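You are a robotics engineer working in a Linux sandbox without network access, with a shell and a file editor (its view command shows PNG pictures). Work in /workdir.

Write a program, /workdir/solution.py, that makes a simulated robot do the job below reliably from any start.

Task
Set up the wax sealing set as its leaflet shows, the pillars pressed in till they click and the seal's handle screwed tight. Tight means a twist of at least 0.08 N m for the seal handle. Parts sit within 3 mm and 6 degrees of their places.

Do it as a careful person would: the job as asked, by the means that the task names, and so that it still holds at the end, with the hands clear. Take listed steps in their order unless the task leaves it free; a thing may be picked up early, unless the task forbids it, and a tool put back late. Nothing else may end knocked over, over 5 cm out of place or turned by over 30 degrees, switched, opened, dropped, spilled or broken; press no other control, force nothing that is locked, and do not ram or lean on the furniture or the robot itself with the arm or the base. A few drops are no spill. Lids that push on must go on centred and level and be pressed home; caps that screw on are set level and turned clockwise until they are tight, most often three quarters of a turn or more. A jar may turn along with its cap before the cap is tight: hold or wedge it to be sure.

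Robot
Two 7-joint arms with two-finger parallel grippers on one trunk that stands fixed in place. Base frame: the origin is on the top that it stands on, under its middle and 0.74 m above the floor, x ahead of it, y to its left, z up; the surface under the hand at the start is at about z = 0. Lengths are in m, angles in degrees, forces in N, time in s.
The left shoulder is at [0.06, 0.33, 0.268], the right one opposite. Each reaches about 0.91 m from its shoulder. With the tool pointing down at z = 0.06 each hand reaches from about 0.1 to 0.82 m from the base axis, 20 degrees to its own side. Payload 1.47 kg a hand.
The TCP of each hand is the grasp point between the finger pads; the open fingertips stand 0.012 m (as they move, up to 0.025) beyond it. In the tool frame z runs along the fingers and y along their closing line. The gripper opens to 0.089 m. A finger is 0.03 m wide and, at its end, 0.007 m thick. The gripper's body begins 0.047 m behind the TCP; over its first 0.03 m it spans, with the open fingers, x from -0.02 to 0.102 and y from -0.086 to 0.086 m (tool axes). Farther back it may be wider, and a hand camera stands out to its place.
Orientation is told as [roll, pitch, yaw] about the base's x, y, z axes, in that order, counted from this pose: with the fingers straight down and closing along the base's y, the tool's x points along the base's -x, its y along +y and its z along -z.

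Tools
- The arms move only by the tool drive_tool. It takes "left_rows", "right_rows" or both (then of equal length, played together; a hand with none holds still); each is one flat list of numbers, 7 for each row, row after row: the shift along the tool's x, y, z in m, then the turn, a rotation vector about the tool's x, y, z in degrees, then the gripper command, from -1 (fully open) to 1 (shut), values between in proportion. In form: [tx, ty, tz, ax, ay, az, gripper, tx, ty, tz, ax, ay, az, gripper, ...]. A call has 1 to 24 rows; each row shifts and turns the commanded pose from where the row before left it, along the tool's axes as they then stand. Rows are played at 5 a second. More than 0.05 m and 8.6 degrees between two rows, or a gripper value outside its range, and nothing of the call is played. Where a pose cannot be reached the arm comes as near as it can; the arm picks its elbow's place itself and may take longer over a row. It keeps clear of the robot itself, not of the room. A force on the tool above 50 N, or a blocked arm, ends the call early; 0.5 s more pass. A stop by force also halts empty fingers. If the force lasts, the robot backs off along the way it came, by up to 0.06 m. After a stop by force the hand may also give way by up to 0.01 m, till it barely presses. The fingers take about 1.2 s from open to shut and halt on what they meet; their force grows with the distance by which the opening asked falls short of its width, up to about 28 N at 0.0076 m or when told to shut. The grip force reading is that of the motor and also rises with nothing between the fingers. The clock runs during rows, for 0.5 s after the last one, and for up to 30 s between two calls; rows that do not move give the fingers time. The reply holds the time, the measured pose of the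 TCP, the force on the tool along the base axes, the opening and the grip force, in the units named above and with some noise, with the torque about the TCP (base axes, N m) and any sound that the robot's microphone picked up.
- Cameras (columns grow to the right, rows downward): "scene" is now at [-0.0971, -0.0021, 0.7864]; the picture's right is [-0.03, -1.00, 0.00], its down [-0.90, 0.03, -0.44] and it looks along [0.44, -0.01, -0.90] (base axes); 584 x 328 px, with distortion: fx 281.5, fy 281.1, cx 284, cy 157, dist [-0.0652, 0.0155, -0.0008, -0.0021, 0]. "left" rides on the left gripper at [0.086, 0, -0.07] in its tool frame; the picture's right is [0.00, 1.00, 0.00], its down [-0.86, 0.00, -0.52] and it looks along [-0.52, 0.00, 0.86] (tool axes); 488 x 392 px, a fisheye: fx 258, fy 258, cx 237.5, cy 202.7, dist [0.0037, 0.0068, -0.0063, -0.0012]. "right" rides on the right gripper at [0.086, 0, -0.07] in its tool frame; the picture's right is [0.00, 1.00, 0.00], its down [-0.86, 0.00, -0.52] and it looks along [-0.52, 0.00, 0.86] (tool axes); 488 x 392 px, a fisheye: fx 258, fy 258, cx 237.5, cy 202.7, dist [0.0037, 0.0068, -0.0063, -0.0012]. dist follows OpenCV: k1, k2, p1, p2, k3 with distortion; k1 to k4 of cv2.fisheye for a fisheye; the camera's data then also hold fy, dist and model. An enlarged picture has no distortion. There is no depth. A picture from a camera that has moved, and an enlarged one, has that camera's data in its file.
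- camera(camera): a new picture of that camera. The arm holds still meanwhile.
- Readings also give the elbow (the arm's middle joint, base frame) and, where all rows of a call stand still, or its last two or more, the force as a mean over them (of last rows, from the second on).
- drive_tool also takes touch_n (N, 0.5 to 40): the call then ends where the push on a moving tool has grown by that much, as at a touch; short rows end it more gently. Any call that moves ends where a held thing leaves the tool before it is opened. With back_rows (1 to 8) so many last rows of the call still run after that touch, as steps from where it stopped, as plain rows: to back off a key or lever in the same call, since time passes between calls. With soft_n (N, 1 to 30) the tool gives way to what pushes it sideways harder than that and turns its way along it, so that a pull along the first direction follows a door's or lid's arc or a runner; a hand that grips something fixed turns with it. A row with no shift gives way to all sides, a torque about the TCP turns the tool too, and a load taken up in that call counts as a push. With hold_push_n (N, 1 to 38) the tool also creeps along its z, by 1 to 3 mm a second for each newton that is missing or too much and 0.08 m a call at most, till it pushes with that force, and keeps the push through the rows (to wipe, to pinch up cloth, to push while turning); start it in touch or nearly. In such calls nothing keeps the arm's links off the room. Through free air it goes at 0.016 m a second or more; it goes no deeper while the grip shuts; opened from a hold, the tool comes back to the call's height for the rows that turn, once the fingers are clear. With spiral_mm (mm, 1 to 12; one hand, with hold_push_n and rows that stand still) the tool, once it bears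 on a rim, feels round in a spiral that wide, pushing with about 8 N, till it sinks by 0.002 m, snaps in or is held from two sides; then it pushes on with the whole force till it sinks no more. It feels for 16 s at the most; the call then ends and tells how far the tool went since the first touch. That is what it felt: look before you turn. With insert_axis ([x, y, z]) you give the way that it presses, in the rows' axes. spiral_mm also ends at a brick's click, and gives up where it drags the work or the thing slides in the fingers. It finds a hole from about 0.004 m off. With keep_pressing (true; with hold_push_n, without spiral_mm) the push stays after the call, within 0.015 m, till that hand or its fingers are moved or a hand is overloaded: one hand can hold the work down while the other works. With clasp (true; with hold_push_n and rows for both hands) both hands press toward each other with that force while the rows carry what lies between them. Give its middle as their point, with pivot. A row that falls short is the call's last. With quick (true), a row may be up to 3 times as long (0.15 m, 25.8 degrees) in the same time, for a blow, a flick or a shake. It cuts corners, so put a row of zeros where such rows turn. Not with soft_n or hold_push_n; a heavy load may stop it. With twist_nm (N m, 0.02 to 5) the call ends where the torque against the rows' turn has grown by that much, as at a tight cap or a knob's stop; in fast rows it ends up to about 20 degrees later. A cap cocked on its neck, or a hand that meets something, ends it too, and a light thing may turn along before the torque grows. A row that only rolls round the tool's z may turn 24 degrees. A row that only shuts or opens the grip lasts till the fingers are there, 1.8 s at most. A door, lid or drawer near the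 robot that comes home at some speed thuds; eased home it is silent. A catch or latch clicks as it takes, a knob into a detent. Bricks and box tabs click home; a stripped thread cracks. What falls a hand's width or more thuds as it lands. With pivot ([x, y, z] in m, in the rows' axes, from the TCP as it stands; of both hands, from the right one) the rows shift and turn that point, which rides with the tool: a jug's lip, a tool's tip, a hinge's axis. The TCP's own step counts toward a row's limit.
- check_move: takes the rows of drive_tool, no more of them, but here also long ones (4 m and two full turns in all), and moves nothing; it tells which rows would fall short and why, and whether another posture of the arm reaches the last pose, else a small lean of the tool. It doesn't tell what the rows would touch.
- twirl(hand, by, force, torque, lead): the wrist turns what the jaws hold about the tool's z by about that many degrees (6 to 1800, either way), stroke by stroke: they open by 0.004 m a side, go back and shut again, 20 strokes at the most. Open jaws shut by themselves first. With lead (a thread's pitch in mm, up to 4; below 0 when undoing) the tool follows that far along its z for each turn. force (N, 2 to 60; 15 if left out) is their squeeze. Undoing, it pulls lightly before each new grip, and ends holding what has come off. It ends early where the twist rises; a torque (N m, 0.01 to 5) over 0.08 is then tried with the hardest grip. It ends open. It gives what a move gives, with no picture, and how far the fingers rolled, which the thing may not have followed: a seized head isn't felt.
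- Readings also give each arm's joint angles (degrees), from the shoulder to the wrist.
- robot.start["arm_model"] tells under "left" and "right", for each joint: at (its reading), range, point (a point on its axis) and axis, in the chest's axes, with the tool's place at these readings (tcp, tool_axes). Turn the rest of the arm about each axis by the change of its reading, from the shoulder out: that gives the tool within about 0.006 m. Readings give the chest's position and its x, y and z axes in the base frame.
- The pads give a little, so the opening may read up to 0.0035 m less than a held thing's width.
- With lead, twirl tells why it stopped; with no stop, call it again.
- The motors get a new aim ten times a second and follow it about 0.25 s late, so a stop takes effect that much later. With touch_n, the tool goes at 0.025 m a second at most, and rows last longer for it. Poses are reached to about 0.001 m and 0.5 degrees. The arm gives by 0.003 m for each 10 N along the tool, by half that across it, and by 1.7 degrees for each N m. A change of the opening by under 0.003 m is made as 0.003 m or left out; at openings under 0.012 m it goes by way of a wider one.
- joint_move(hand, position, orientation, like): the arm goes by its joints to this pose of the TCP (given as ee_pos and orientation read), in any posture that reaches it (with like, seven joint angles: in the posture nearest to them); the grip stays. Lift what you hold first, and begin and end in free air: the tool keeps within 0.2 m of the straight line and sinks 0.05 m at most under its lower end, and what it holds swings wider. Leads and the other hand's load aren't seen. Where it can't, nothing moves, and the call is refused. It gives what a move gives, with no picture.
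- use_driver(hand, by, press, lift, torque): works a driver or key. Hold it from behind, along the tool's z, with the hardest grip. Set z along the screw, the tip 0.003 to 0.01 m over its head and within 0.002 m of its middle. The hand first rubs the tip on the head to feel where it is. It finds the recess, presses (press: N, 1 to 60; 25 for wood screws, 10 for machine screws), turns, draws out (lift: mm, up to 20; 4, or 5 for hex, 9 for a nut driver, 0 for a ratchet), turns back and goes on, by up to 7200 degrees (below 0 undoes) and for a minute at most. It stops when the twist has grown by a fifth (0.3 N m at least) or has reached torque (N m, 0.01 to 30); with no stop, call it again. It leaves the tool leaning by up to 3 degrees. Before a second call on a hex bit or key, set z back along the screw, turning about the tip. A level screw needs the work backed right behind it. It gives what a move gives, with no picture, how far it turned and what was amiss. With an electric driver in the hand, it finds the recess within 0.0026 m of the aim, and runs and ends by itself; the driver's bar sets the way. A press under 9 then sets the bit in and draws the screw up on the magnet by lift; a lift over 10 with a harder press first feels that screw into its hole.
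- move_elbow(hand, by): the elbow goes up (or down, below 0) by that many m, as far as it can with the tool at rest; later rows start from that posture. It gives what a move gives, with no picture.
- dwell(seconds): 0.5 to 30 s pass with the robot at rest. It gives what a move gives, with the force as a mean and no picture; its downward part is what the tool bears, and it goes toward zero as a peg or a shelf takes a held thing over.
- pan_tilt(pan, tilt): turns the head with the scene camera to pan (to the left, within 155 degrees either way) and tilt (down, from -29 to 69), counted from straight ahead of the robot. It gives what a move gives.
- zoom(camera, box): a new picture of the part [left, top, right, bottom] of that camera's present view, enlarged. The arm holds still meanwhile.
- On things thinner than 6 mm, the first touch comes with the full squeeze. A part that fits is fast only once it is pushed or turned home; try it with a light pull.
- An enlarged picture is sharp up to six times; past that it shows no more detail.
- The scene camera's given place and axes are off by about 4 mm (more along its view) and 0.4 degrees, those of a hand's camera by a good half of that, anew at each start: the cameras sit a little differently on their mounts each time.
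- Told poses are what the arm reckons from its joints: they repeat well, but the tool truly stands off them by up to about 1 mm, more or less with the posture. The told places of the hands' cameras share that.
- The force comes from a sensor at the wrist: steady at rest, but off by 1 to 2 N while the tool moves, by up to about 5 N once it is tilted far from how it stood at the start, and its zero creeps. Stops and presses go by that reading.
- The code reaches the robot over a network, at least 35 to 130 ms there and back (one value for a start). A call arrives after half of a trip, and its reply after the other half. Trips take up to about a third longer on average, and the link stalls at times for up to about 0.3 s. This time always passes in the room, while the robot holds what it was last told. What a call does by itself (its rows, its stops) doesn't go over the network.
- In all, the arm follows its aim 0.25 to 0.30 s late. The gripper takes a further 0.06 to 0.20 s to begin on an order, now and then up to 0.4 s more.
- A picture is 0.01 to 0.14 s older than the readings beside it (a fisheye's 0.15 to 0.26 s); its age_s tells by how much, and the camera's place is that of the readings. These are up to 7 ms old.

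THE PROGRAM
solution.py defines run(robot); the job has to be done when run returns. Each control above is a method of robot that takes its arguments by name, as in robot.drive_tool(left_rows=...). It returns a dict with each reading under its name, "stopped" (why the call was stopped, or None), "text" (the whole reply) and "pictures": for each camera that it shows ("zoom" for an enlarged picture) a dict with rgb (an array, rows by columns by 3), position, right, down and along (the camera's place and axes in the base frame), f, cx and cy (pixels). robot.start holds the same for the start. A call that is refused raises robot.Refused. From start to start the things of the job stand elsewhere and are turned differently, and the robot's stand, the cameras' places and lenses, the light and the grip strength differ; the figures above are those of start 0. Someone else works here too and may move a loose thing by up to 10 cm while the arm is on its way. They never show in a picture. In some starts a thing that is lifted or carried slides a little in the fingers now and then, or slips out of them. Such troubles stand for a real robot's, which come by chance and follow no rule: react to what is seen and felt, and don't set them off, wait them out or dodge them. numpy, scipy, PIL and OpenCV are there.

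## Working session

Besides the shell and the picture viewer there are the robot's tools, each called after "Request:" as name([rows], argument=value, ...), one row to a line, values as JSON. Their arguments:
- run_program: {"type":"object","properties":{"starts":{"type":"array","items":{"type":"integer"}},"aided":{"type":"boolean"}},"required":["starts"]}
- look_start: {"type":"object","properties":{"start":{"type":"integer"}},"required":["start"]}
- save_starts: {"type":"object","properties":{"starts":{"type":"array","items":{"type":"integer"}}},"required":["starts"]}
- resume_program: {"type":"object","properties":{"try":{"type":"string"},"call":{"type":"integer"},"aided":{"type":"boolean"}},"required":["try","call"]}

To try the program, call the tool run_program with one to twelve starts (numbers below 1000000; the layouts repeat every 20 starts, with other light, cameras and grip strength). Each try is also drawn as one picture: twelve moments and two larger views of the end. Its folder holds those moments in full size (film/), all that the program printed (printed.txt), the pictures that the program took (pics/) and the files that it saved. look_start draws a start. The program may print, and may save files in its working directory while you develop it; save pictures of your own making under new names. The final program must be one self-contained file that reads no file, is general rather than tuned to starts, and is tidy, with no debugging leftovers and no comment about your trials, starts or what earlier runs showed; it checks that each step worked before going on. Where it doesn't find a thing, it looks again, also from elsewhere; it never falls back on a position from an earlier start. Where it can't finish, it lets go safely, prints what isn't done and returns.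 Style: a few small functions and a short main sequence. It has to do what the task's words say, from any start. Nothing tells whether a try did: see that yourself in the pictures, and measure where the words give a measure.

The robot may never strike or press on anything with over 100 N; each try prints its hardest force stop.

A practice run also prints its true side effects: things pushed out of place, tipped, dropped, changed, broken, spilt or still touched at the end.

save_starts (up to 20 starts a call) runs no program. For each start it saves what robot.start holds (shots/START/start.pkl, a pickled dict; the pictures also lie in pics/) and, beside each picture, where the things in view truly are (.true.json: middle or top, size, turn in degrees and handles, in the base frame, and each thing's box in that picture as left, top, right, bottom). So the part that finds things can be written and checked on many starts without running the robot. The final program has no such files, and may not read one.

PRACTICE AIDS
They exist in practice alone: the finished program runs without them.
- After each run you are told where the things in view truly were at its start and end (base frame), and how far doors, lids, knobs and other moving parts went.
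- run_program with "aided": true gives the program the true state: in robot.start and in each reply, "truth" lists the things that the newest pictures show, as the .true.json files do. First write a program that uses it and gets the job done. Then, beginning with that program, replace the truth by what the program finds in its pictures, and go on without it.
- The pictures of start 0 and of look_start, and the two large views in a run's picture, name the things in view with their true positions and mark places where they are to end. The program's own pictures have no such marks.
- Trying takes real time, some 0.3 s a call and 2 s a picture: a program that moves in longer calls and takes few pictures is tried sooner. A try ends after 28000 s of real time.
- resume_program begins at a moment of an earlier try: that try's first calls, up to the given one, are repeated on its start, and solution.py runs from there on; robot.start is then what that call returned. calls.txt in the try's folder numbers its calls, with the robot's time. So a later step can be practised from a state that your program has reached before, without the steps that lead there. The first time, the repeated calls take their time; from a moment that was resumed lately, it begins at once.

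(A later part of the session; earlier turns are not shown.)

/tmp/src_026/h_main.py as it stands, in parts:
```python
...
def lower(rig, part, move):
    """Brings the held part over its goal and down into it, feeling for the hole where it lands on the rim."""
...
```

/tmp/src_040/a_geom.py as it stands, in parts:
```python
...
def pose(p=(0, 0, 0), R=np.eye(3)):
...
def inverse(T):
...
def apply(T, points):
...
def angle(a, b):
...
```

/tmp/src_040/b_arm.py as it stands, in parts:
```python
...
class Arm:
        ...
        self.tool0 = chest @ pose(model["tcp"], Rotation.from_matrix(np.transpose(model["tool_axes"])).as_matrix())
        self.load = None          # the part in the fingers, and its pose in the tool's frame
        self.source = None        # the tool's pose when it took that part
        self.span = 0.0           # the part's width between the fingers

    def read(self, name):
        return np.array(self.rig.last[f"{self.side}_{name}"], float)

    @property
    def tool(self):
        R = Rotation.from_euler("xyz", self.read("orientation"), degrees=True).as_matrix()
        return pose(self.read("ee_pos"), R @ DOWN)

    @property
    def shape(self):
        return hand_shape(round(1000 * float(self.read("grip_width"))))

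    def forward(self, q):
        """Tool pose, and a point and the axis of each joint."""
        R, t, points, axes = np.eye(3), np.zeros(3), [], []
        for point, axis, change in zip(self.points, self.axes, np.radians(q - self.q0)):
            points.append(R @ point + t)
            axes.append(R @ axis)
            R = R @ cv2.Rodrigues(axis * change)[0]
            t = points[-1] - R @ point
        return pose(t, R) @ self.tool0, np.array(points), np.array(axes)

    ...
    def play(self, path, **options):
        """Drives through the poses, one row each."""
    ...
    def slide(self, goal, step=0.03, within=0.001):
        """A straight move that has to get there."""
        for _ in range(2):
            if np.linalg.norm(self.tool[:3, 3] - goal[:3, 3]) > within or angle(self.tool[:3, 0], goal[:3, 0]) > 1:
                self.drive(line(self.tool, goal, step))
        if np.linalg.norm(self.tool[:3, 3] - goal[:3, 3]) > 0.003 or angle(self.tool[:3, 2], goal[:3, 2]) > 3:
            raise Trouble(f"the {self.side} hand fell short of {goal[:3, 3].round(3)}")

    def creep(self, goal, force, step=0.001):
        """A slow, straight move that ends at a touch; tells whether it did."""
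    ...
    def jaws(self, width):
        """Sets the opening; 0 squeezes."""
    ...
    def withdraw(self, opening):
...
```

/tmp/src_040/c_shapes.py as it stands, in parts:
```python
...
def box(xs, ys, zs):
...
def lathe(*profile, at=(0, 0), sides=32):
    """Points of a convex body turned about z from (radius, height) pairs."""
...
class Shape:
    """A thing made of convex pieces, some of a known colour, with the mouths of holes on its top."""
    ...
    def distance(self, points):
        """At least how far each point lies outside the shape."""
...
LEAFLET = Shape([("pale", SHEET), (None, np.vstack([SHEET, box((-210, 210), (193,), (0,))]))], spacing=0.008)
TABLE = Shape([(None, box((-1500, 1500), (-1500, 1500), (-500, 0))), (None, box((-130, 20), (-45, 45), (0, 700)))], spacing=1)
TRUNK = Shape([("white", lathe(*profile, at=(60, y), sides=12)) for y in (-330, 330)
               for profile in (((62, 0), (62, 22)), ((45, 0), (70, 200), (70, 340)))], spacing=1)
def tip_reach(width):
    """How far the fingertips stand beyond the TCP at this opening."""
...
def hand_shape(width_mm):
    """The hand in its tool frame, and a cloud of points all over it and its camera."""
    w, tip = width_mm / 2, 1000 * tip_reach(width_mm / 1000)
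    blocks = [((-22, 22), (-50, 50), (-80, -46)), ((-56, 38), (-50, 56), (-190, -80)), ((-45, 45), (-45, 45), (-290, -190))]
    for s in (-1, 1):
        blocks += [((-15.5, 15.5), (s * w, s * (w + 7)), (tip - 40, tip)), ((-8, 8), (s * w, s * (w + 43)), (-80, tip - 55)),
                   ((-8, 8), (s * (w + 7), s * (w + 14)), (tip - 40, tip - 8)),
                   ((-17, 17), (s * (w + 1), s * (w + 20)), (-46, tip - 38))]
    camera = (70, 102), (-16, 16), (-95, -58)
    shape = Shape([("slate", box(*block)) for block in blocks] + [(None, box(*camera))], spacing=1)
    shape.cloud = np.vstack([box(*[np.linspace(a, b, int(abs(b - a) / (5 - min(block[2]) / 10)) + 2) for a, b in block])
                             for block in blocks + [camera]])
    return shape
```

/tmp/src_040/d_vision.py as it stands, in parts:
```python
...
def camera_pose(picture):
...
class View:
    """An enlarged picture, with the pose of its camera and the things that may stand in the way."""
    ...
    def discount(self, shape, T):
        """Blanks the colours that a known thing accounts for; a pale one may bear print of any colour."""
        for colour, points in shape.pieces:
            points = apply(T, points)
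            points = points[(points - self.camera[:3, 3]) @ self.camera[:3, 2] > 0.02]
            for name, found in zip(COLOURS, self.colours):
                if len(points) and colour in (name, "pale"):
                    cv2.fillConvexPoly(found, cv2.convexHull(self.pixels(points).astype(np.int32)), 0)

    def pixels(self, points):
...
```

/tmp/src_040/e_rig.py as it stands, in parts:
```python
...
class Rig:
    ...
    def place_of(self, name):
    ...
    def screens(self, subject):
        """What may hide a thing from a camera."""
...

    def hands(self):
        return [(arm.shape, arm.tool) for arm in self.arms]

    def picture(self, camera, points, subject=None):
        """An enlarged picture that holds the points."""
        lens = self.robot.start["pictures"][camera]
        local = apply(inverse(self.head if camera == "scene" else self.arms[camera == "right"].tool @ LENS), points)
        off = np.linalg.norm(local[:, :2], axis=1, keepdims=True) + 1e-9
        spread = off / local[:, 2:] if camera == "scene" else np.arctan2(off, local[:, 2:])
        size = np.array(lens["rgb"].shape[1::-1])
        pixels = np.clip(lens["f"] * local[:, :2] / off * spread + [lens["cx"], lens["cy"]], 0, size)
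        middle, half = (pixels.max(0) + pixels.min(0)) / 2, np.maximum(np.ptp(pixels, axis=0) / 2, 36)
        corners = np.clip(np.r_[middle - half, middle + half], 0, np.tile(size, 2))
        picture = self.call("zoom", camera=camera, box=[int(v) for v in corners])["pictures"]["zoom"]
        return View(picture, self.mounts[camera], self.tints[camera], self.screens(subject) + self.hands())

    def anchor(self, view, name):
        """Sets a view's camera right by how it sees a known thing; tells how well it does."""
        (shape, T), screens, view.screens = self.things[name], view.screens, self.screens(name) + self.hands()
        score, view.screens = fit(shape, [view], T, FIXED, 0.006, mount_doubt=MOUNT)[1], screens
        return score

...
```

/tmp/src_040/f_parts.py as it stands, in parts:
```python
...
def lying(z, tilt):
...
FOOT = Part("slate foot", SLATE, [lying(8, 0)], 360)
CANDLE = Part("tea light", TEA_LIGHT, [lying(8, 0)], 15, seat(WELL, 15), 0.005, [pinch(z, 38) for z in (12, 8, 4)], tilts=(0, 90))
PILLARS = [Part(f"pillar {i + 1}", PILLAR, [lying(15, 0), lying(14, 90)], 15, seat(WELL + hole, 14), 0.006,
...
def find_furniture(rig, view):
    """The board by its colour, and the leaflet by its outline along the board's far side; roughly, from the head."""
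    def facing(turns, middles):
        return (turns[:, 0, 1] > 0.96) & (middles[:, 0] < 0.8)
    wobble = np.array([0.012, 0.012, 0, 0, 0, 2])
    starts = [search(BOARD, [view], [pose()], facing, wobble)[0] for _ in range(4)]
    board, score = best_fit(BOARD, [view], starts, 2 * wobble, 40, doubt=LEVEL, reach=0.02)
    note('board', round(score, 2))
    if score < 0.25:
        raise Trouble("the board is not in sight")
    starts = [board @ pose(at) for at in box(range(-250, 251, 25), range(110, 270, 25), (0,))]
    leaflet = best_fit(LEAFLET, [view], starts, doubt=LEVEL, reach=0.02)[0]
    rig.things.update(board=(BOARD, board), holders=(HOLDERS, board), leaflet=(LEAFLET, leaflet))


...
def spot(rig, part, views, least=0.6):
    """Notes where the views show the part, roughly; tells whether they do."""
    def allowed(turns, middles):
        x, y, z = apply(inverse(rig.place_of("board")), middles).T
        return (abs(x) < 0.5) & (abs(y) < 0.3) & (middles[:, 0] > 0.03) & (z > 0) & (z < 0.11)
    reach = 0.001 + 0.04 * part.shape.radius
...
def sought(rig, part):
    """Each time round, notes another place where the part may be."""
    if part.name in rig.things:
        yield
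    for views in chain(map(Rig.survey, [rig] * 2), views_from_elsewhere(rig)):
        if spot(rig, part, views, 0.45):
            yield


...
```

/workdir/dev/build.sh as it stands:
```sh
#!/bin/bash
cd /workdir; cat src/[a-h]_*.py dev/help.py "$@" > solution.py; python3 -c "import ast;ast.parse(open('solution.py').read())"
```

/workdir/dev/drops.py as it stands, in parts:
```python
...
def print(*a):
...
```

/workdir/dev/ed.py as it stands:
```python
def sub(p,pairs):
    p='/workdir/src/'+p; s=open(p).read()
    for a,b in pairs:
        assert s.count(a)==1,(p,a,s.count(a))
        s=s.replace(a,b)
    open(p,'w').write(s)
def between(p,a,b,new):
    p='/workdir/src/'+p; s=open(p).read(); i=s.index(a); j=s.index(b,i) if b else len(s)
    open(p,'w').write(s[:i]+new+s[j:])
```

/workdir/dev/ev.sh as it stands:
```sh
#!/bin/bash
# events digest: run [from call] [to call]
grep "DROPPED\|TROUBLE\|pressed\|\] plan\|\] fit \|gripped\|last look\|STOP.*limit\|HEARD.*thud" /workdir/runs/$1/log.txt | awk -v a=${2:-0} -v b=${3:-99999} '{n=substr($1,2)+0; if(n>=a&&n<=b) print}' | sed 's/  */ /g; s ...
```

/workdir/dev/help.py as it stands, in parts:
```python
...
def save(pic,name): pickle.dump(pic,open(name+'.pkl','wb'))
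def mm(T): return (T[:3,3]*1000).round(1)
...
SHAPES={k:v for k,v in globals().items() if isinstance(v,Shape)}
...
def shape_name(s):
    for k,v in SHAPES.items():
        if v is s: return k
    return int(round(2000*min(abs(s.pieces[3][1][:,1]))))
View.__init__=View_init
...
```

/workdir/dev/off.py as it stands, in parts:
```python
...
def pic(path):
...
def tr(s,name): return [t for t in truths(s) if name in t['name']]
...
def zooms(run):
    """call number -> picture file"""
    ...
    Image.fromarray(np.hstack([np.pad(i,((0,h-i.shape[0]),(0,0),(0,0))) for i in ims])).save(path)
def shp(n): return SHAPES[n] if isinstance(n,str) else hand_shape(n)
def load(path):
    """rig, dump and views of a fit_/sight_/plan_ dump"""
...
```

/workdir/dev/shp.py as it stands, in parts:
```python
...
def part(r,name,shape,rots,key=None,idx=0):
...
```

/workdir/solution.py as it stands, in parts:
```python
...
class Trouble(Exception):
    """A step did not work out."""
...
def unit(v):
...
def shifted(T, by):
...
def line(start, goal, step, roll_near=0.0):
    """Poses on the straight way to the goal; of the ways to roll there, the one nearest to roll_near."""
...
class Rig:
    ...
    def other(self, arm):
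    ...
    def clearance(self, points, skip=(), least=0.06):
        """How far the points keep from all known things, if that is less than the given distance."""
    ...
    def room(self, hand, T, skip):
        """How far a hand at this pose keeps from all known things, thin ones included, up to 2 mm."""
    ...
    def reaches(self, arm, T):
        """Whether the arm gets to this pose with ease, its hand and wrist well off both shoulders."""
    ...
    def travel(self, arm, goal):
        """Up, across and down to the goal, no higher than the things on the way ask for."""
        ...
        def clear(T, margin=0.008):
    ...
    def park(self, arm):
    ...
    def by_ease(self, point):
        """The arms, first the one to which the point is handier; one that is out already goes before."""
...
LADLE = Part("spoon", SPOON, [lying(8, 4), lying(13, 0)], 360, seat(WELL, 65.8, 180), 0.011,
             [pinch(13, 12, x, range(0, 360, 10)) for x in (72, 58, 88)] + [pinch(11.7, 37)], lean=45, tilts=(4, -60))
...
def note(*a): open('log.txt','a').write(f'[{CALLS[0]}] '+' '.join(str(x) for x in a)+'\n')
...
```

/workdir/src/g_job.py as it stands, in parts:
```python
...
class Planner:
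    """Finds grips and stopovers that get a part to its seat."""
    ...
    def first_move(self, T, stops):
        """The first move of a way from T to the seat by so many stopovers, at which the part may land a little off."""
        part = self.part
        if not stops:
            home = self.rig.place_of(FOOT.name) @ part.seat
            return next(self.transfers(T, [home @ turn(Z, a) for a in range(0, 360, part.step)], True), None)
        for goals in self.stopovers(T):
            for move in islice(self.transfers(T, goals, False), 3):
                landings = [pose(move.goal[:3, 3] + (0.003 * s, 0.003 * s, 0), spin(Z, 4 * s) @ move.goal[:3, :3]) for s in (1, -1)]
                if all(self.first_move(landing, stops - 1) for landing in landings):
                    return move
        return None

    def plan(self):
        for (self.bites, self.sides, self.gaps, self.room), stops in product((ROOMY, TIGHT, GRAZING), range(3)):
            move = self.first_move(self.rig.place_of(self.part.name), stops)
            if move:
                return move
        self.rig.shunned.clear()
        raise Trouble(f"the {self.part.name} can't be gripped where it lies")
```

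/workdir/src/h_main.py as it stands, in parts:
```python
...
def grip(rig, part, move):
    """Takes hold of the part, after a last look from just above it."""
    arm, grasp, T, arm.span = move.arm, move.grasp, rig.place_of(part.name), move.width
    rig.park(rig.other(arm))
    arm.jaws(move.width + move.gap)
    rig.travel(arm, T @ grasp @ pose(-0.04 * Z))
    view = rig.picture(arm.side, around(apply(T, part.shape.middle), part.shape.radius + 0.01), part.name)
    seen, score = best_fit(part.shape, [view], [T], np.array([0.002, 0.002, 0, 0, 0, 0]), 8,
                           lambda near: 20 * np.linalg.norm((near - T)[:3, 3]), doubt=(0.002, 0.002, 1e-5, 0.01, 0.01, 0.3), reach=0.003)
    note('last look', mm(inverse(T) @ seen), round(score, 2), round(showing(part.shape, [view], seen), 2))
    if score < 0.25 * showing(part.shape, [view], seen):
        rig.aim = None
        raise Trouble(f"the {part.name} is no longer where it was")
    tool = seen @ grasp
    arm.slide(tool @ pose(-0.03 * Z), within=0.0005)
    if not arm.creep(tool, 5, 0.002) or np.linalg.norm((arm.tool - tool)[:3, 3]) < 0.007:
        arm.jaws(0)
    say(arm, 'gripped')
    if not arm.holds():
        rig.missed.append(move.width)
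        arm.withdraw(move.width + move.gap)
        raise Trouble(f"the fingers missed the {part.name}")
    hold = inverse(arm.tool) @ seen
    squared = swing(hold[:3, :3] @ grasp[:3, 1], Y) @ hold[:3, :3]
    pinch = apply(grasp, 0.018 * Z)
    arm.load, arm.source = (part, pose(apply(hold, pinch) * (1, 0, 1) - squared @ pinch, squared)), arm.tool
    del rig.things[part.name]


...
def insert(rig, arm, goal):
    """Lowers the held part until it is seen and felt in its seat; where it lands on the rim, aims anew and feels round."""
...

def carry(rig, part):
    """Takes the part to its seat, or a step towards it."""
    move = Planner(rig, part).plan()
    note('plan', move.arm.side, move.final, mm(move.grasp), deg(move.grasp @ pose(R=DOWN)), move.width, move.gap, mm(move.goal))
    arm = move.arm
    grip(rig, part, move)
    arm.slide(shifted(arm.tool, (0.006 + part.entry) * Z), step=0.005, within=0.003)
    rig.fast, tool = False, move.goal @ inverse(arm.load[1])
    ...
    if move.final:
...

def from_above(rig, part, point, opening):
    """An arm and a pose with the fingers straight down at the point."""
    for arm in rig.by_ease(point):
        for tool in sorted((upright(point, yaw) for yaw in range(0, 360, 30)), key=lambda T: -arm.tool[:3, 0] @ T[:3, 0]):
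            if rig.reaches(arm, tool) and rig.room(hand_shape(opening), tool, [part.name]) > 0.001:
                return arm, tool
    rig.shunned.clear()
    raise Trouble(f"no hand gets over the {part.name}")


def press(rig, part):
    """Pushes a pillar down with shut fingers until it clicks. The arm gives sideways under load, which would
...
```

View /tmp/a.png

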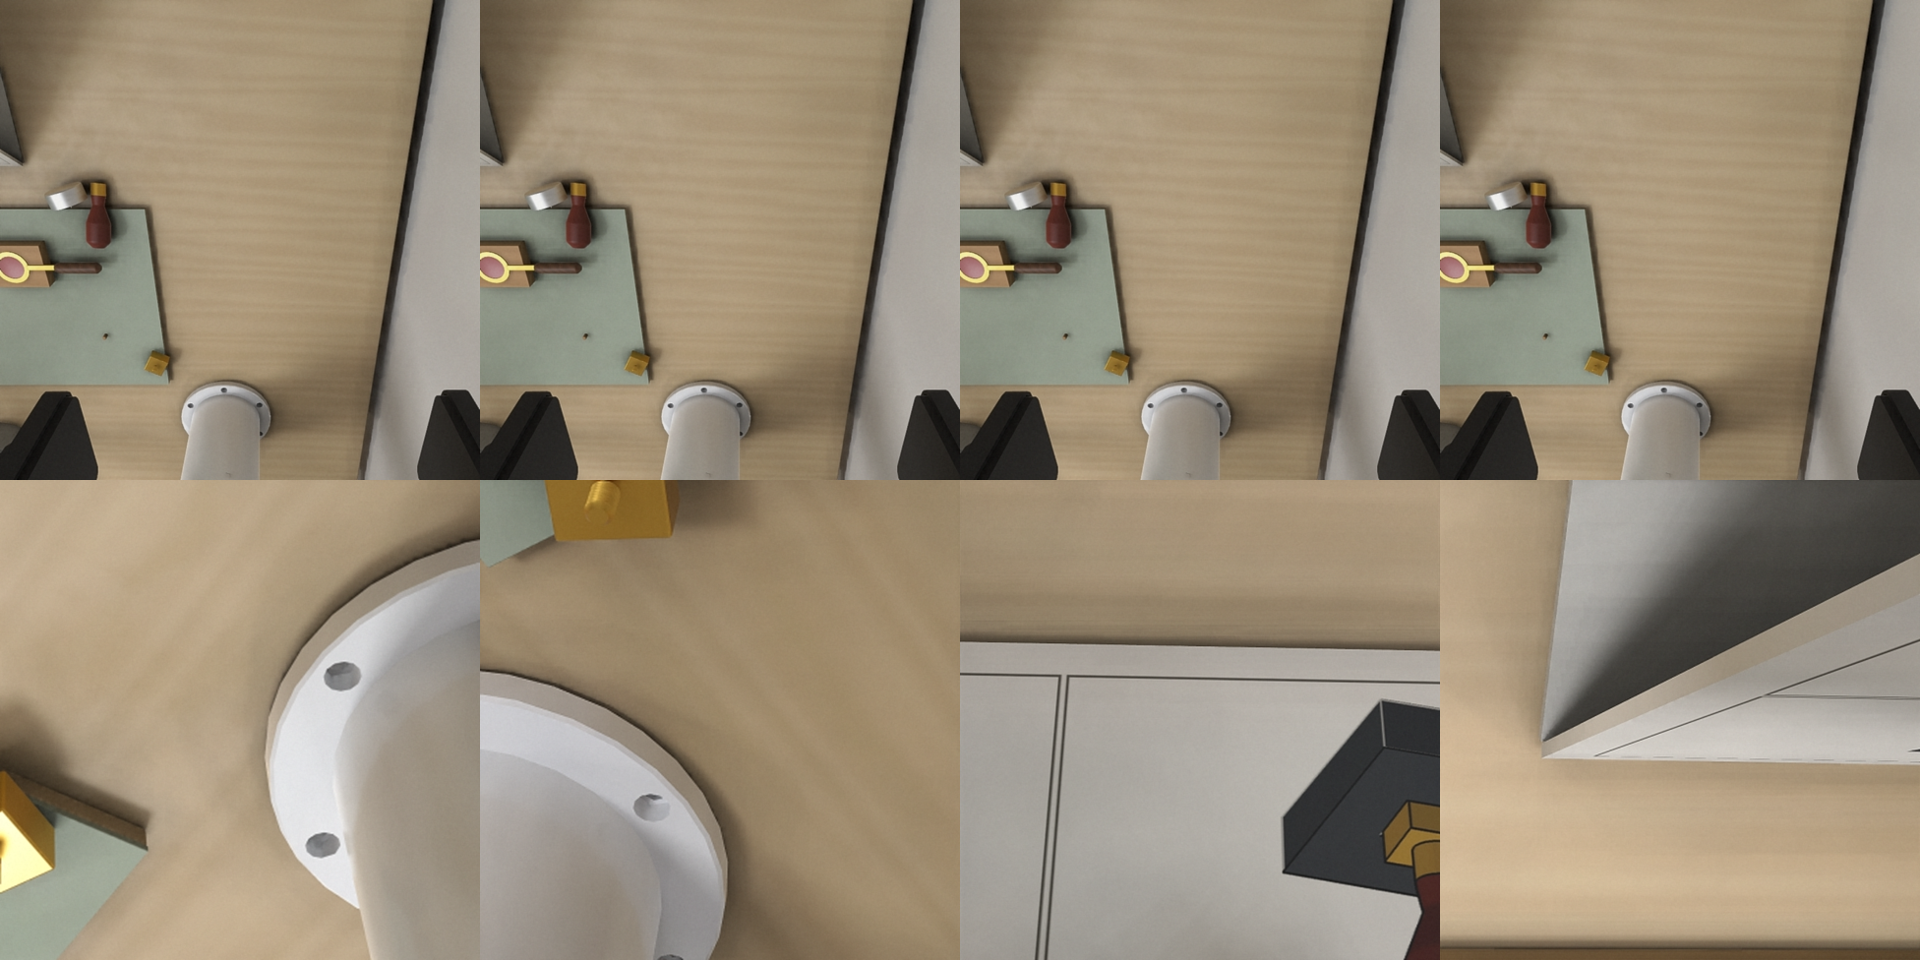

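```bash
cd /workdir; python3 - <<'E'
import sys; sys.path.insert(0,'/workdir/dev')
from off import *
a=Image.open(glob.glob('/workdir/shots/16/pics/*scene.png')[0]).convert('RGB'); z=zooms('041_start19'); ks=sorted(z)
f=Image.open(sorted(glob.glob('/workdir/runs/041_start16/film/*'))[1]).convert('RGB'); f.thumbnail((584,400))
o=Image.new('RGB',(1168,400+390)); o.paste(a,(0,0)); o.paste(f,(584,0))
for i,k in enumerate(ks[-3:]):
    im=Image.open(z[k]).convert('RGB'); im.thumbnail((388,388)); o.paste(im,(i*389,400))
o.save('/tmp/a.png')
# the table's right edge in the right hand's survey picture
p=pic(zooms('041_start16')[68]); C=camera_pose(p); s=p['rgb'].shape[1]/480
for u,v in ((433,0),(362,478),(443,0),(367,478)):
    r=C[:3,:3]@np.array([(u*s-p['cx'])/p['f'],(v*s-p['cy'])/p['f'],1]); print((C[:3,3]-r*C[2,3]/r[2]).round(3))
E
a=$(grep "DROPPED spoon" runs/041_start19/log.txt | sed 's/\[\([0-9]*\)\].*/\1/'); dev/ev.sh 041_start19 $a 9999 125 | grep -v "last look\|HEARD"
```

```text
[ 0.545 -0.526  0.   ]
[-0.072 -0.535  0.   ]
[ 0.545 -0.535  0.   ]
[-0.072 -0.543  0.   ]
[616] DROPPED spoon [0.4059 -0.1246 0.1433]
[616] TROUBLE spoon test drop
[624] fit spoon [431.3 -25.9 0.7] 4.3 0.8
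[630] fit spoon [431.5 -26. 1.] 3.9 0.79
[630] plantime 11
[630] plan right False [71.4 -4.5 38.3] [9.9 22.4 2.] 0.012 0.01 [177. 86.1 8.3]
[638] gripped [0.4458, -0.1008, 0.0371] w 0.0115 F [-0.1, 0.1, 0.3]
[639] TROUBLE spoon the right hand was stopped: stopped in row 6 (right hand): the held thing left the tool; the commanded po
[648] fit spoon [432.1 -26.3 1.5] 4.5 0.74
[654] fit spoon [432. -26.5 1.1] 4.4 0.77
[654] plantime 21
[654] plan left True [56.3 0. 35.] [0. -7.5 0.] 0.012 0.005 [361.1 -70.3 73.8]
[662] gripped [0.4497, -0.0837, 0.0454] w 0.0173 F [-0.5, -0.4, 1.3]
[663] TROUBLE spoon the fingers missed the spoon
[671] fit spoon [432. -26.2 0.5] 4.3 0.8
[671] plantime 22
[671] plan right True [70.7 0. 35.5] [-23.5 0. 178.5] 0.012 0.005 [361.1 -70.3 73.8]
[677] gripped [0.4528, -0.0936, 0.0468] w 0.0164 F [1.5, -0.3, 2.1]
[678] TROUBLE spoon the fingers missed the spoon
[687] fit spoon [432.1 -26.1 1.] 4.5 0.77
[687] plantime 17
[687] plan right True [70.3 -3.9 35.1] [-11.7 15.6 -178.3] 0.012 0.005 [361.1 -70.3 73.8]
[695] gripped [0.4472, -0.0998, 0.0369] w 0.0167 F [-0.3, 0.3, 0.7]
[696] TROUBLE spoon the fingers missed the spoon
[706] fit spoon [432. -26.4 0.8] 4.7 0.77
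[706] plantime 20
[706] plan left True [70.7 0. 35.5] [-23.5 0. 178.5] 0.012 0.005 [361.1 -70.3 73.8]
[714] gripped [0.4522, -0.0959, 0.0464] w 0.0167 F [0.6, -1.0, 1.7]
```

View /tmp/a.png

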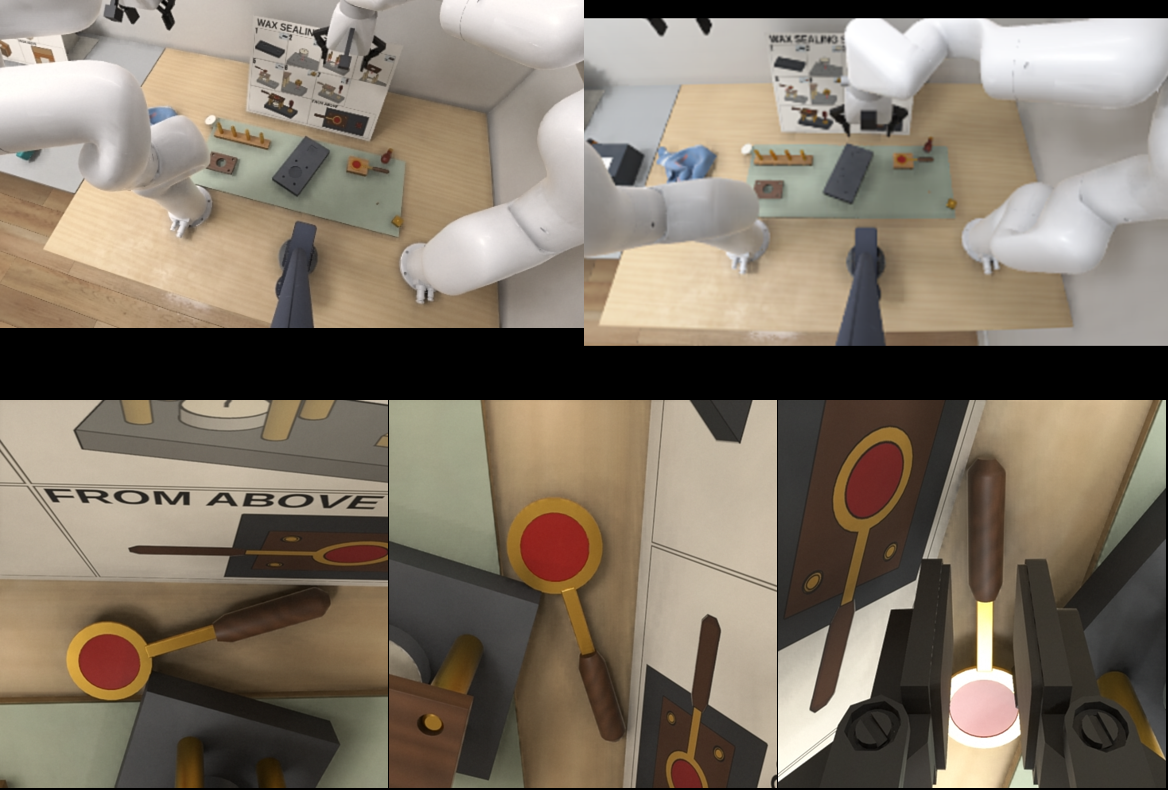

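```bash
cd /workdir; python3 - <<'E'
import sys; sys.path.insert(0,'dev')
from off import *
for s in range(20):
    c=tr(s,'cloth'); b=tr(s,'board')[0]['centre']
    print(round(c[0]['centre'][1]-1.092-b[1],3) if c else None,round(b[1],3),end='; ')
E
python3 - <<'E'
import sys; sys.path.insert(0,'dev')
from ed import *
sub('c_shapes.py',[('''TRUNK = Shape(''','''WALL = Shape([(None, box((-1500, 1500), (-1500, -575), (0, 1500)))], spacing=1)
TRUNK = Shape(''')])
sub('f_parts.py',[("leaflet=(LEAFLET, leaflet))","leaflet=(LEAFLET, leaflet), wall=(WALL, pose(board[1, 3] * Y)))"),
("return (abs(x) < 0.5) & (abs(y) < 0.3) & (middles[:, 0] > 0.03) & (z > 0) & (z < 0.11)",
'''in_view = LEAFLET.distance(apply(inverse(rig.place_of("leaflet")), middles + 0.02 * Z)) > 0
        return (abs(x) < 0.55) & (abs(y) < 0.3) & (z > 0) & (z < 0.11) & in_view & (TRUNK.distance(middles) > 0.03)'''),
('TEA_LIGHT, [lying(8, 0)]','TEA_LIGHT, [lying(27, 90), lying(8, 0), lying(8, 0)]')])
E
dev/build.sh dev/none.py; cat > dev/u12.py <<'E'
import sys; sys.path.insert(0,'/workdir/dev')
from off import *
run='041_start16'; z=zooms(run); g,D,_,part=load(f'/workdir/runs/{run}/fit_63.pkl'); g.things.pop('tea light')
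ks=[k for k in z if k>63][:4]
for rep in range(3):
  vs=[View(pic(z[k]),g.mounts[c],g.tints[c],g.screens(None)) for k,c in zip(ks,('scene','scene','left','right'))]
  sr=S.search; out=[]
  S.search=lambda *a: (out.append(sr(*a)),out[-1])[1]
  for i in range(3): spot(g,part,vs,0.0); g.things.pop('tea light')
  S.search=sr; print([(mm(T).round().tolist(),round(angle(T[:3,2],Z)),round(float(m),2)) for T,m in out])
E
python3 dev/u12.py
```

```text
-0.591 0.006; -0.588 -0.047; -0.611 0.026; -0.611 -0.024; -0.611 0.026; -0.611 0.076; -0.603 0.018; -0.603 -0.032; -0.611 -0.024; None -0.124; -0.596 -0.039; None -0.092; None -0.074; -0.611 0.076; -0.611 -0.124; -0.605 0.02; -0.588 0.053; -0.611 -0.074; -0.58 -0.005; -0.604 -0.081; [([165.0, 343.0, 25.0], 87, 0.71), ([199.0, 372.0, 32.0], 90, 0.81), ([362.0, 535.0, 28.0], 89, 0.78)]
[([163.0, 342.0, 30.0], 89, 0.7), ([204.0, 377.0, 25.0], 90, 0.8), ([249.0, -437.0, 10.0], 6, 0.7)]
[([332.0, 536.0, 25.0], 92, 0.83), ([334.0, 550.0, 54.0], 89, 0.79), ([163.0, 344.0, 28.0], 86, 0.72)]
```

```bash
cd /workdir; python3 - <<'E'
import sys; sys.path.insert(0,'dev')
from ed import *
sub('f_parts.py',[('TEA_LIGHT, [lying(27, 90), lying(8, 0), lying(8, 0)]','TEA_LIGHT, [lying(8, 0)]')])
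E
dev/build.sh dev/none.py; python3 dev/u12.py; for r in runs/041*; do grep -h "fit tea light" $r/log.txt | awk '{print $(NF-1)"/"$NF}' | head -8 | tr '\n' ' '; echo; done; cat > dev/u13.py <<'E'
import sys; sys.path.insert(0,'/workdir/dev')
from off import *
run='041_start16'; z=zooms(run); g,D,_,part=load(f'/workdir/runs/{run}/fit_63.pkl'); g.things.pop('tea light')
tr_={int(l.split()[0]):l.split()[2] for l in open(f'/workdir/runs/{run}/trace.txt') if l[0]!=' '}
for k in z:
    p=pic(z[k]); C=camera_pose(p); q=apply(inverse(C),np.array([0.381,-0.183,0.019])); uv=p['f']*q[:2]/q[2]+[p['cx'],p['cy']]
    if 64<k<420 and q[2]>0 and q[2]<0.4 and (uv>20).all() and (uv<np.array(p['rgb'].shape[1::-1])-20).all():
        side=tr_[max(c for c in tr_ if c<k)]; v=View(p,g.mounts[side],g.tints[side],g.screens(None))
        sr=S.search; out=[]; S.search=lambda *a: (out.append(sr(*a)),out[-1])[1]
        for i in range(2): spot(g,part,[v],0.0); g.things.pop('tea light')
        S.search=sr; print(k,side,[(mm(T).round().tolist(),round(float(m),2)) for T,m in out])
E
python3 dev/u13.py | head
```

```text
[([240.0, -425.0, 27.0], 7, 0.71), ([151.0, -318.0, 7.0], 4, 0.68), ([176.0, -347.0, 6.0], 3, 0.7)]
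[([239.0, -423.0, 31.0], 4, 0.7), ([150.0, -316.0, 8.0], 3, 0.67), ([175.0, -347.0, 2.0], 3, 0.7)]
[([151.0, -321.0, 0.0], 6, 0.71), ([178.0, -352.0, -6.0], 6, 0.7), ([200.0, -371.0, 4.0], 1, 0.7)]
15.6/0.88 86.3/0.25 86.4/0.15 0.0/0.79 69.0/0.0 0.0/0.81 0.0/0.96 0.0/0.97 
0.0/0.81 0.0/0.86 0.0/0.86 0.0/0.96 0.0/0.96 
16.3/0.89 45.3/0.0 59.6/0.21 59.8/0.24 55.4/0.24 0.0/0.26 25.2/0.31 41.9/0.24 
180.0/0.76 23.1/0.0 0.0/0.62 180.0/0.67 89.8/0.52 89.9/0.52 0.0/0.73 0.0/0.97 
14.5/0.92 70.3/0.13 0.0/0.86 80.9/0.11 0.0/0.66 89.7/0.48 90.7/0.5 0.0/0.89 
0.0/0.87 44.0/-0.11 0.0/0.81 0.0/0.91 0.0/0.94 
230 right [([399.0, -192.0, 1.0], 0.6), ([419.0, -159.0, 2.0], 0.45)]
274 left [([396.0, -176.0, 6.0], 0.5), ([379.0, 57.0, 2.0], 0.39)]
276 left [([430.0, -124.0, 29.0], 0.74), ([393.0, -184.0, -0.0], 0.72)]
374 right [([392.0, -202.0, -7.0], 0.6), ([404.0, -146.0, 8.0], 0.45)]
```

```bash
cd /workdir; python3 - <<'E'
import sys; sys.path.insert(0,'dev')
from ed import *
sub('b_arm.py',[('''    def forward(self, q):''','''    @property
    def links(self):
        """The upper arm and the forearm, roughly."""
        joints = self.forward(self.read("joint angles"))[1][1::2, None] + lathe((35, -75), (78, -25), (78, 25), (35, 75), sides=8)
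        return Shape([("white", np.vstack(joints[i:i + 2])) for i in (0, 1)], spacing=1)

    def forward(self, q):''')])
sub('e_rig.py',[('''    def hands(self):
        return [(arm.shape, arm.tool) for arm in self.arms]''','''    def limbs(self):
        return [(arm.shape, arm.tool) for arm in self.arms] + [(arm.links, pose()) for arm in self.arms]'''),
("self.screens(subject) + self.hands())","self.screens(subject) + self.limbs())"),("self.screens(name) + self.hands()","self.screens(name) + self.limbs()")])
sub('f_parts.py',[('''        if spot(rig, part, views, 0.45):
            yield''','''        for _ in range(2):
            if spot(rig, part, views, 0.45):
                yield''')])
sub('../dev/help.py',[("    return int(round(2000*","    if len(s.pieces)==2: return s.pieces\n    return int(round(2000*")])
sub('../dev/off.py',[("def shp(n): return SHAPES[n] if","def shp(n): return Shape(n,spacing=1) if isinstance(n,list) else SHAPES[n] if")])
E
dev/build.sh dev/none.py; cat > dev/u12.py <<'E'
import sys; sys.path.insert(0,'/workdir/dev')
from off import *
def state_at(run,k,g):
    for l in open(f'/workdir/runs/{run}/trace.txt'):
        m=re.match(r'(\d+) \w+ (\w+) n=\d+ (\[.*?\]) (\[.*?\]) q=(\[.*?\]) w=([\d.]+)',l)
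        if m and int(m[1])<k:
            for n,v in zip(('ee_pos','orientation','joint angles','grip_width'),m.groups()[2:]): g.last[m[2]+'_'+n]=eval(v)
def survey_at(run,ks,g):
    z=zooms(run); state_at(run,ks[0],g)
    return [View(pic(z[k]),g.mounts[c],g.tints[c],g.screens(None)+g.limbs()) for k,c in zip(ks,('scene','scene','left','right'))]
if __name__=='__main__':
  ims=[]
  for run,c in (('041_start16',63),('039_start25',56)):
    z=zooms(run); g,D,_,part=load(f'/workdir/runs/{run}/fit_{c}.pkl'); g.things.pop('tea light'); ks=[k for k in z if k>c][:4]
    vs=survey_at(run,ks,g); sr=S.search; out=[]
    S.search=lambda *a: (out.append(sr(*a)),out[-1])[1]
    for i in range(4): spot(g,part,vs,0.0); g.things.pop('tea light')
    S.search=sr; print([(mm(T).round().tolist(),round(float(m),2)) for T,m in out])
    for v in survey_at(run,ks,g)[:3] if c==63 else ():
        im=v.rgb.clip(0,255).astype('uint8').copy(); im[v.colours[5]>0.5]=(255,0,0)
        for a in g.arms:
            for _,pts in a.links.pieces:
                pts=pts[(pts-v.camera[:3,3])@v.camera[:3,2]>0.02]
                if len(pts): cv2.polylines(im,[cv2.convexHull(v.pixels(pts).astype(np.int32))],True,(0,255,0),1)
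        ims.append(cv2.resize(im,(420,int(420*im.shape[0]/im.shape[1]))))
  h=max(i.shape[0] for i in ims); Image.fromarray(np.hstack([np.pad(i,((0,h-i.shape[0]),(0,0),(0,0))) for i in ims])).save('/tmp/a.png')
E
python3 dev/u12.py
```

```text
[([150.0, -318.0, 2.0], 0.69), ([169.0, -342.0, 17.0], 0.71), ([208.0, -332.0, 9.0], 0.69), ([200.0, -365.0, 8.0], 0.82)]
[([293.0, 174.0, 13.0], 0.97), ([190.0, -356.0, 27.0], 0.67), ([174.0, -322.0, 31.0], 0.64), ([152.0, -323.0, -5.0], 0.84)]
```

View /tmp/a.png

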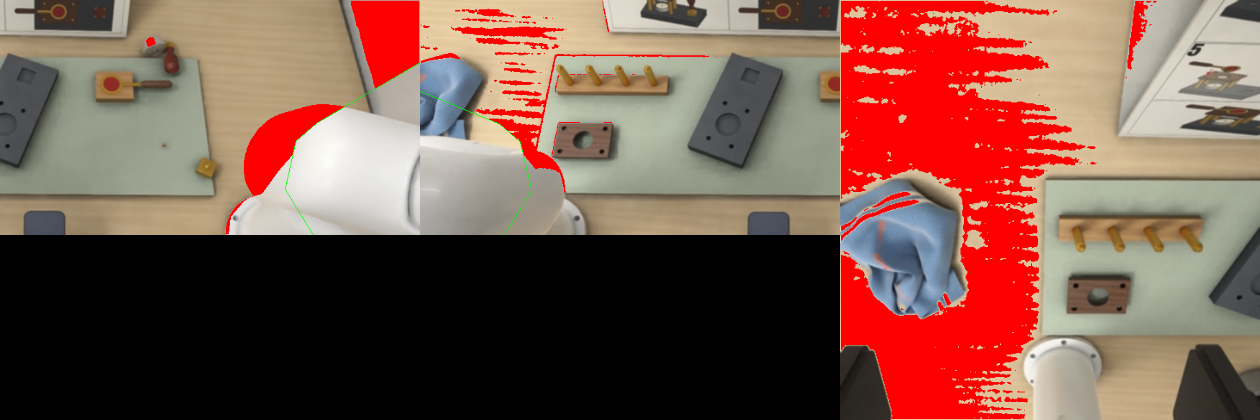

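```bash
cd /workdir; python3 - <<'E'
import sys; sys.path.insert(0,'dev')
from ed import *
sub('b_arm.py',[('Shape([("white", np.vstack(joints','Shape([("pale", np.vstack(joints')])
sub('c_shapes.py',[('Shape([("slate", box(*block)) for block in blocks]','Shape([("pale", box(*block)) for block in blocks]')])
sub('d_vision.py',[("a pale one may bear print of any colour","a pale one, like the leaflet or an arm, may show any")])
sub('g_job.py',[('''        self.rig.shunned.clear()
        raise Trouble(f"the {self.part.name} can't be gripped where it lies")''','''        return None''')])
sub('h_main.py',[('''    move = Planner(rig, part).plan()
''','''    move = Planner(rig, part).plan() if len(rig.missed) < 2 else None
    if not move:
        return drag(rig, part)
'''),
('''def carry(rig, part):''','''def drag(rig, part):
    """Draws a part that is hemmed in a little toward free room, under the shut fingertips."""
    T, middle = rig.place_of(part.name), rig.place_of("board")[:3, 3]
    point, points = apply(T, part.pinches[0][0]), apply(T, part.shape.corners) + 0.002 * Z
    points = points[np.linalg.norm(points - point, axis=1) < 0.03]

    def gain(way):
        free = rig.clearance(points + way, [part.name, "table", "board"], 0.025)
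        return free + 3 * rig.clearance(points + way, [part.name], 0) + 0.2 * way @ unit(middle - point)

    rig.shunned, rig.missed = [], []
    way = max(lathe((15, 0), (25, 0), sides=12), key=gain)
    top = np.r_[(point + 0.008 * unit(way))[:2], points[:, 2].max() + tip_reach(0)]
    arm, tool = from_above(rig, part, top, 0, np.degrees(np.arctan2(way[1], way[0])) + np.array([0, 180, 30, 150, -30, -150]))
    note('drag', arm.side, mm(tool), (1000 * way).round())
    touch(rig, arm, tool, 0.012)
    arm.play(line(arm.tool, shifted(arm.tool, way), 0.002), hold_push_n=3)
    arm.withdraw(0)
    rig.things[part.name] = part.shape, shifted(T, way)


def carry(rig, part):'''),
('''def from_above(rig, part, point, opening):
    """An arm and a pose with the fingers straight down at the point."""
    for arm in rig.by_ease(point):
        for tool in sorted((upright(point, yaw) for yaw in range(0, 360, 30)), key=lambda T: -arm.tool[:3, 0] @ T[:3, 0]):
            if rig.reaches(arm, tool) and rig.room(hand_shape(opening), tool, [part.name]) > 0.001:
                return arm, tool
    rig.shunned.clear()
    raise Trouble(f"no hand gets over the {part.name}")


''',''),
('''def drag(rig, part):''','''def from_above(rig, part, point, opening, yaws=range(0, 360, 30)):
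    """An arm and a pose with the fingers straight down at the point."""
    for arm in rig.by_ease(point):
        for tool in sorted((upright(point, yaw) for yaw in yaws), key=lambda T: -arm.tool[:3, 0] @ T[:3, 0]):
            if rig.reaches(arm, tool) and rig.room(hand_shape(opening), tool, [part.name]) > 0.001:
                return arm, tool
    rig.shunned.clear()
    raise Trouble(f"no hand gets over the {part.name}")


def touch(rig, arm, tool, beyond):
    """Sets the shut fingertips on what lies under them at this pose, or by so much lower."""
    rig.park(rig.other(arm))
    arm.jaws(0)
    rig.travel(arm, shifted(tool, 0.015 * Z))
    arm.slide(shifted(tool, 0.004 * Z), within=0.0005)
    if not arm.creep(shifted(tool, -beyond * Z), 3):
        raise Trouble("the fingertips met nothing")


def drag(rig, part):'''),
('''    rig.park(rig.other(arm))
    arm.jaws(0)
    rig.travel(arm, shifted(tool, 0.015 * Z))
    arm.slide(shifted(tool, 0.004 * Z), within=0.0005)
    if not arm.creep(shifted(tool, -0.004 * Z), 3):
        raise Trouble(f"the fingers missed the top of {part.name}")
''','''    touch(rig, arm, tool, 0.004)
''')])
E
cat > dev/p.py <<'E'
DROP={}; ORDER=[LADLE]; RESUME='/workdir/runs/041_start19/ck_%s.pkl'
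E
n=$(grep "CHECKPOINT spoon" runs/041_start19/log.txt | sed 's/\[\([0-9]*\)\].*/\1/'); sed -i "s/%s/$n/" dev/p.py; dev/build.sh dev/p.py dev/drops.py; python3 dev/u12.py; sed -n 615,626p runs/041_start19/calls.txt | tr '\n' ';'; grep -h "RESUME" runs/0[23]*/solution.py | grep "^DROP" | sort -u | head -3
```

```text
[([151.0, -318.0, 1.0], 0.67), ([174.0, -347.0, 5.0], 0.71), ([209.0, -336.0, 4.0], 0.7), ([203.0, -368.0, 4.0
[([293.0, 174.0, 13.0], 0.97), ([190.0, -356.0, 27.0], 0.67), ([174.0, -322.0, 31.0], 0.64), ([152.0, -323.0, 
615 1185.4 s drive_tool;616 1186.7 s drive_tool;617 1188.5 s drive_tool;618 1193.5 s drive_tool;619 1194.8 s drive_tool;620 1194.9 s zoom;621 1199.5 s drive_tool;622 1199.6 s zoom;623 1214.0 s drive_tool;624 1216.0 s drive_tool;625 1217.2 s drive_tool;626 1217.3 s zoom;DROP={p.name:1 for p in PARTS}; DROP.update({'die':2,'handle':2}); ORDER=[CANDLE,PILLARS[0],SEAL,KNOB]; RESUME=None
DROP={p.name:1 for p in PARTS}; ORDER=[CANDLE,*PILLARS[:3]]; RESUME=None
```

```bash
cd /workdir; python3 - <<'E'
import sys; sys.path.insert(0,'dev')
from ed import *
sub('b_arm.py',[('''        joints = self.forward(self.read("joint angles"))[1][1::2, None] + lathe((35, -75), (78, -25), (78, 25), (35, 75), sides=8)
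''','''        ball = lathe((35, -75), (78, -25), (78, 25), (35, 75), sides=8)
        joints = self.forward(self.read("joint angles"))[1][1::2, None] + [1.5 * ball, 1.2 * ball, ball]
''')])
E
dev/build.sh dev/p.py dev/drops.py; python3 dev/u12.py | sed 's/\.0,/,/g'
```

```text
[([374, 584, 8.0], 0.51), ([368, 541, 11.0], 0.5), ([247, 606, 32.0], 0.53), ([-31, 600, 6.0],
[([292, 175, 12.0], 0.97), ([413, 583, 6.0], 0.61), ([454, 594, 7.0], 0.51), ([293, 176, 2.0],
```

Request:
resume_program(try="041_start19", call=618)

```text
start 19: the program ran to its end; ended at 1939 s after 316 calls; force stops 1, the hardest at 59 N; side effects: none; picture: runs/042_start19/film.png
truly, at the start (base frame, m): slate foot middle [0.328, -0.06, 0.018], turned 162.0 degrees; tea light middle [0.326, 0.25, 0.008], turned 88.0 degrees; stove plate middle [0.246, 0.152, 0.02], turned -89.0 degrees; melting spoon middle [0.326, -0.263, 0.024], turned 105.0 degrees; seal die middle [0.183, -0.195, 0.02], turned 110.0 degrees; brass pillar middle [0.345, 0.19, 0.046], turned -89.0 degrees; brass pillar middle [0.346, 0.145, 0.046], turned -89.0 degrees; brass pillar middle [0.347, 0.1, 0.046], turned -89.0 degrees; brass pillar middle [0.347, 0.055, 0.046], turned -89.0 degrees; seal handle middle [0.399, -0.31, 0.019], turned 96.0 degrees; sealing leaflet middle [0.56, -0.029, 0.133], turned -92.0 degrees; sealing project board middle [0.29, -0.081, 0.012], turned -89.0 degrees; painting cloth middle [0.311, 0.407, 0.02], its own corners [[0.293, 0.404, 0.001], [0.252, 0.326, 0.007], [0.356, 0.377, 0.001], [0.405, 0.513, 0.018]], 29% lying open
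truly, at the end (base frame, m): slate foot middle [0.328, -0.06, 0.018], turned 162.0 degrees; tea light middle [0.36, -0.07, 0.031], turned 16.0 degrees; stove plate middle [0.257, 0.123, 0.017], turned -119.0 degrees; melting spoon middle [0.381, -0.092, 0.078], turned -51.0 degrees; seal die middle [0.183, -0.195, 0.02], turned 110.0 degrees; brass pillar middle [0.385, -0.099, 0.052], turned -167.0 degrees; brass pillar middle [0.336, -0.043, 0.052], turned -176.0 degrees; brass pillar middle [0.324, -0.079, 0.052], turned -97.0 degrees; brass pillar middle [0.397, -0.063, 0.053], turned 97.0 degrees; seal handle middle [0.405, -0.309, 0.019], turned 24.0 degrees; painting cloth middle [0.311, 0.407, 0.02], its own corners [[0.293, 0.404, 0.001], [0.252, 0.326, 0.007], [0.356, 0.377, 0.001], [0.405, 0.513, 0.018]], 29% lying open; sealing project board middle [0.29, -0.081, 0.012], turned -89.0 degrees; address label middle [0.287, 0.632, 0.075], turned -90.0 degrees
spoon: the spoon is nowhere to be seen
gave up stuck
```

```bash
cd /workdir; cat dev/p.py; dev/build.sh dev/none.py; grep -v "\]   \(left\|right\|scene\)\|level\|== " runs/042_start19/log.txt | sed 's/  */ /g' | cut -c1-140 | head -40; head -30 runs/042_start19/trace.txt | grep -v "^ " | cut -c1-170 | head -8
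```

```text
DROP={}; ORDER=[LADLE]; RESUME='/workdir/runs/041_start19/ck_594.pkl'
[594] CHECKPOINT spoon 1192.5 cpu 2
[599] fit spoon [ 332.7 -296. 6.6] 16.8 0.0
[609] fit spoon [359.1 -72.5 44. ] 32.8 0.07
[620] fit spoon [374.3 -80. 14.9] 0.0 0.05
[635] fit spoon [373. -73.4 26.8] 13.9 0.13
[641] fit spoon [368. -69.4 54.3] 35.7 0.05
[650] fit spoon [350. -63. 58.2] 117.6 0.1
[678] TROUBLE putting in the spoon the spoon is nowhere to be seen
[689] fit spoon [355. -45. 28.6] 31.5 0.09
[702] fit spoon [378. -74.4 17.3] 0.0 0.06
[714] fit spoon [367.3 -59.2 41.9] 47.7 0.19
[726] fit spoon [365.9 -80.4 26.2] 37.8 0.21
[730] fit spoon [349.5 -68.4 62. ] 124.7 0.42
[750] fit spoon [ 360.7 -103.7 23.9] 24.9 0.04
[764] TROUBLE putting in the spoon the spoon is nowhere to be seen
[775] fit spoon [376.2 -77.3 16.2] 0.0 0.04
[787] fit spoon [364.4 -71.4 32.9] 31.5 0.08
[799] fit spoon [358. -66.7 31.5] 53.0 0.2
[806] fit spoon [352.3 -63.6 64.3] 136.1 0.33
[835] TROUBLE putting in the spoon the spoon is nowhere to be seen
[844] fit spoon [375.8 -74. 12.6] 0.0 0.05
[855] fit spoon [362. -78.1 17.6] 38.8 -0.53
[867] fit spoon [379.1 -47.7 18.8] 14.7 -0.04
[872] fit spoon [355.4 -79.9 60. ] 140.8 0.14
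[881] fit spoon [346.9 -75.1 41.2] 72.6 0.18
[894] fit spoon [359.7 -79.2 29.7] 0.0 0.09
595 drive_tool right n=10 [0.3282, -0.2645, 0.1593] [-0.2, 0.2, 120.1] q=[-1.3, -36.4, 15.2, 159.9, 10.6, 55.8, 65.0] w=0.0887 F=[-0.1, -0.1, 0.2]  []
596 drive_tool right n=3 [0.327, -0.2641, 0.1601] [0.3, 0.0, 120.1] q=[-1.3, -36.3, 15.1, 159.5, 10.6, 56.5, 65.0] w=0.0887 F=[-0.2, 0.3, 0.3]  []
598 drive_tool right n=14 [0.3271, -0.2647, 0.1591] [0.2, -0.1, 30.2] q=[-20.0, -41.4, 33.0, 159.1, 24.9, 59.9, 142.7] w=0.0887 F=[0.0, 0.3, 0.4]  []
600 drive_tool right n=21 [0.4192, -0.3803, 0.4001] [0.2, 0.2, 179.7] q=[1.2, -20.9, -6.9, 109.3, -2.6, 91.2, -5.0] w=0.0887 F=[-0.1, -0.1, 0.1]  []
605 drive_tool right n=13 [0.4102, -0.0938, 0.1604] [-0.2, -0.2, -179.8] q=[14.2, -4.1, 19.4, 133.1, 2.2, 50.9, 32.0] w=0.0887 F=[-0.2, 0.1, 0.4]  []
606 drive_tool right n=3 [0.4123, -0.0947, 0.1602] [-0.2, -0.2, -179.8] q=[14.1, -3.9, 19.3, 132.9, 2.1, 50.9, 31.9] w=0.0887 F=[-0.1, 0.1, 0.5]  []
608 drive_tool right n=14 [0.4112, -0.0945, 0.1601] [0.3, -0.3, -90.4] q=[17.5, -4.0, 16.4, 133.2, 1.0, 50.6, -56.4] w=0.0887 F=[0.1, 0.1, 0.5]  []
610 drive_tool right n=14 [0.4205, -0.3802, 0.3999] [-0.2, 0.0, -179.8] q=[-7.9, -20.3, -0.1, 108.9, 0.1, 91.4, -8.2] w=0.0887 F=[-0.5, 0.1, 0.3]  []
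```

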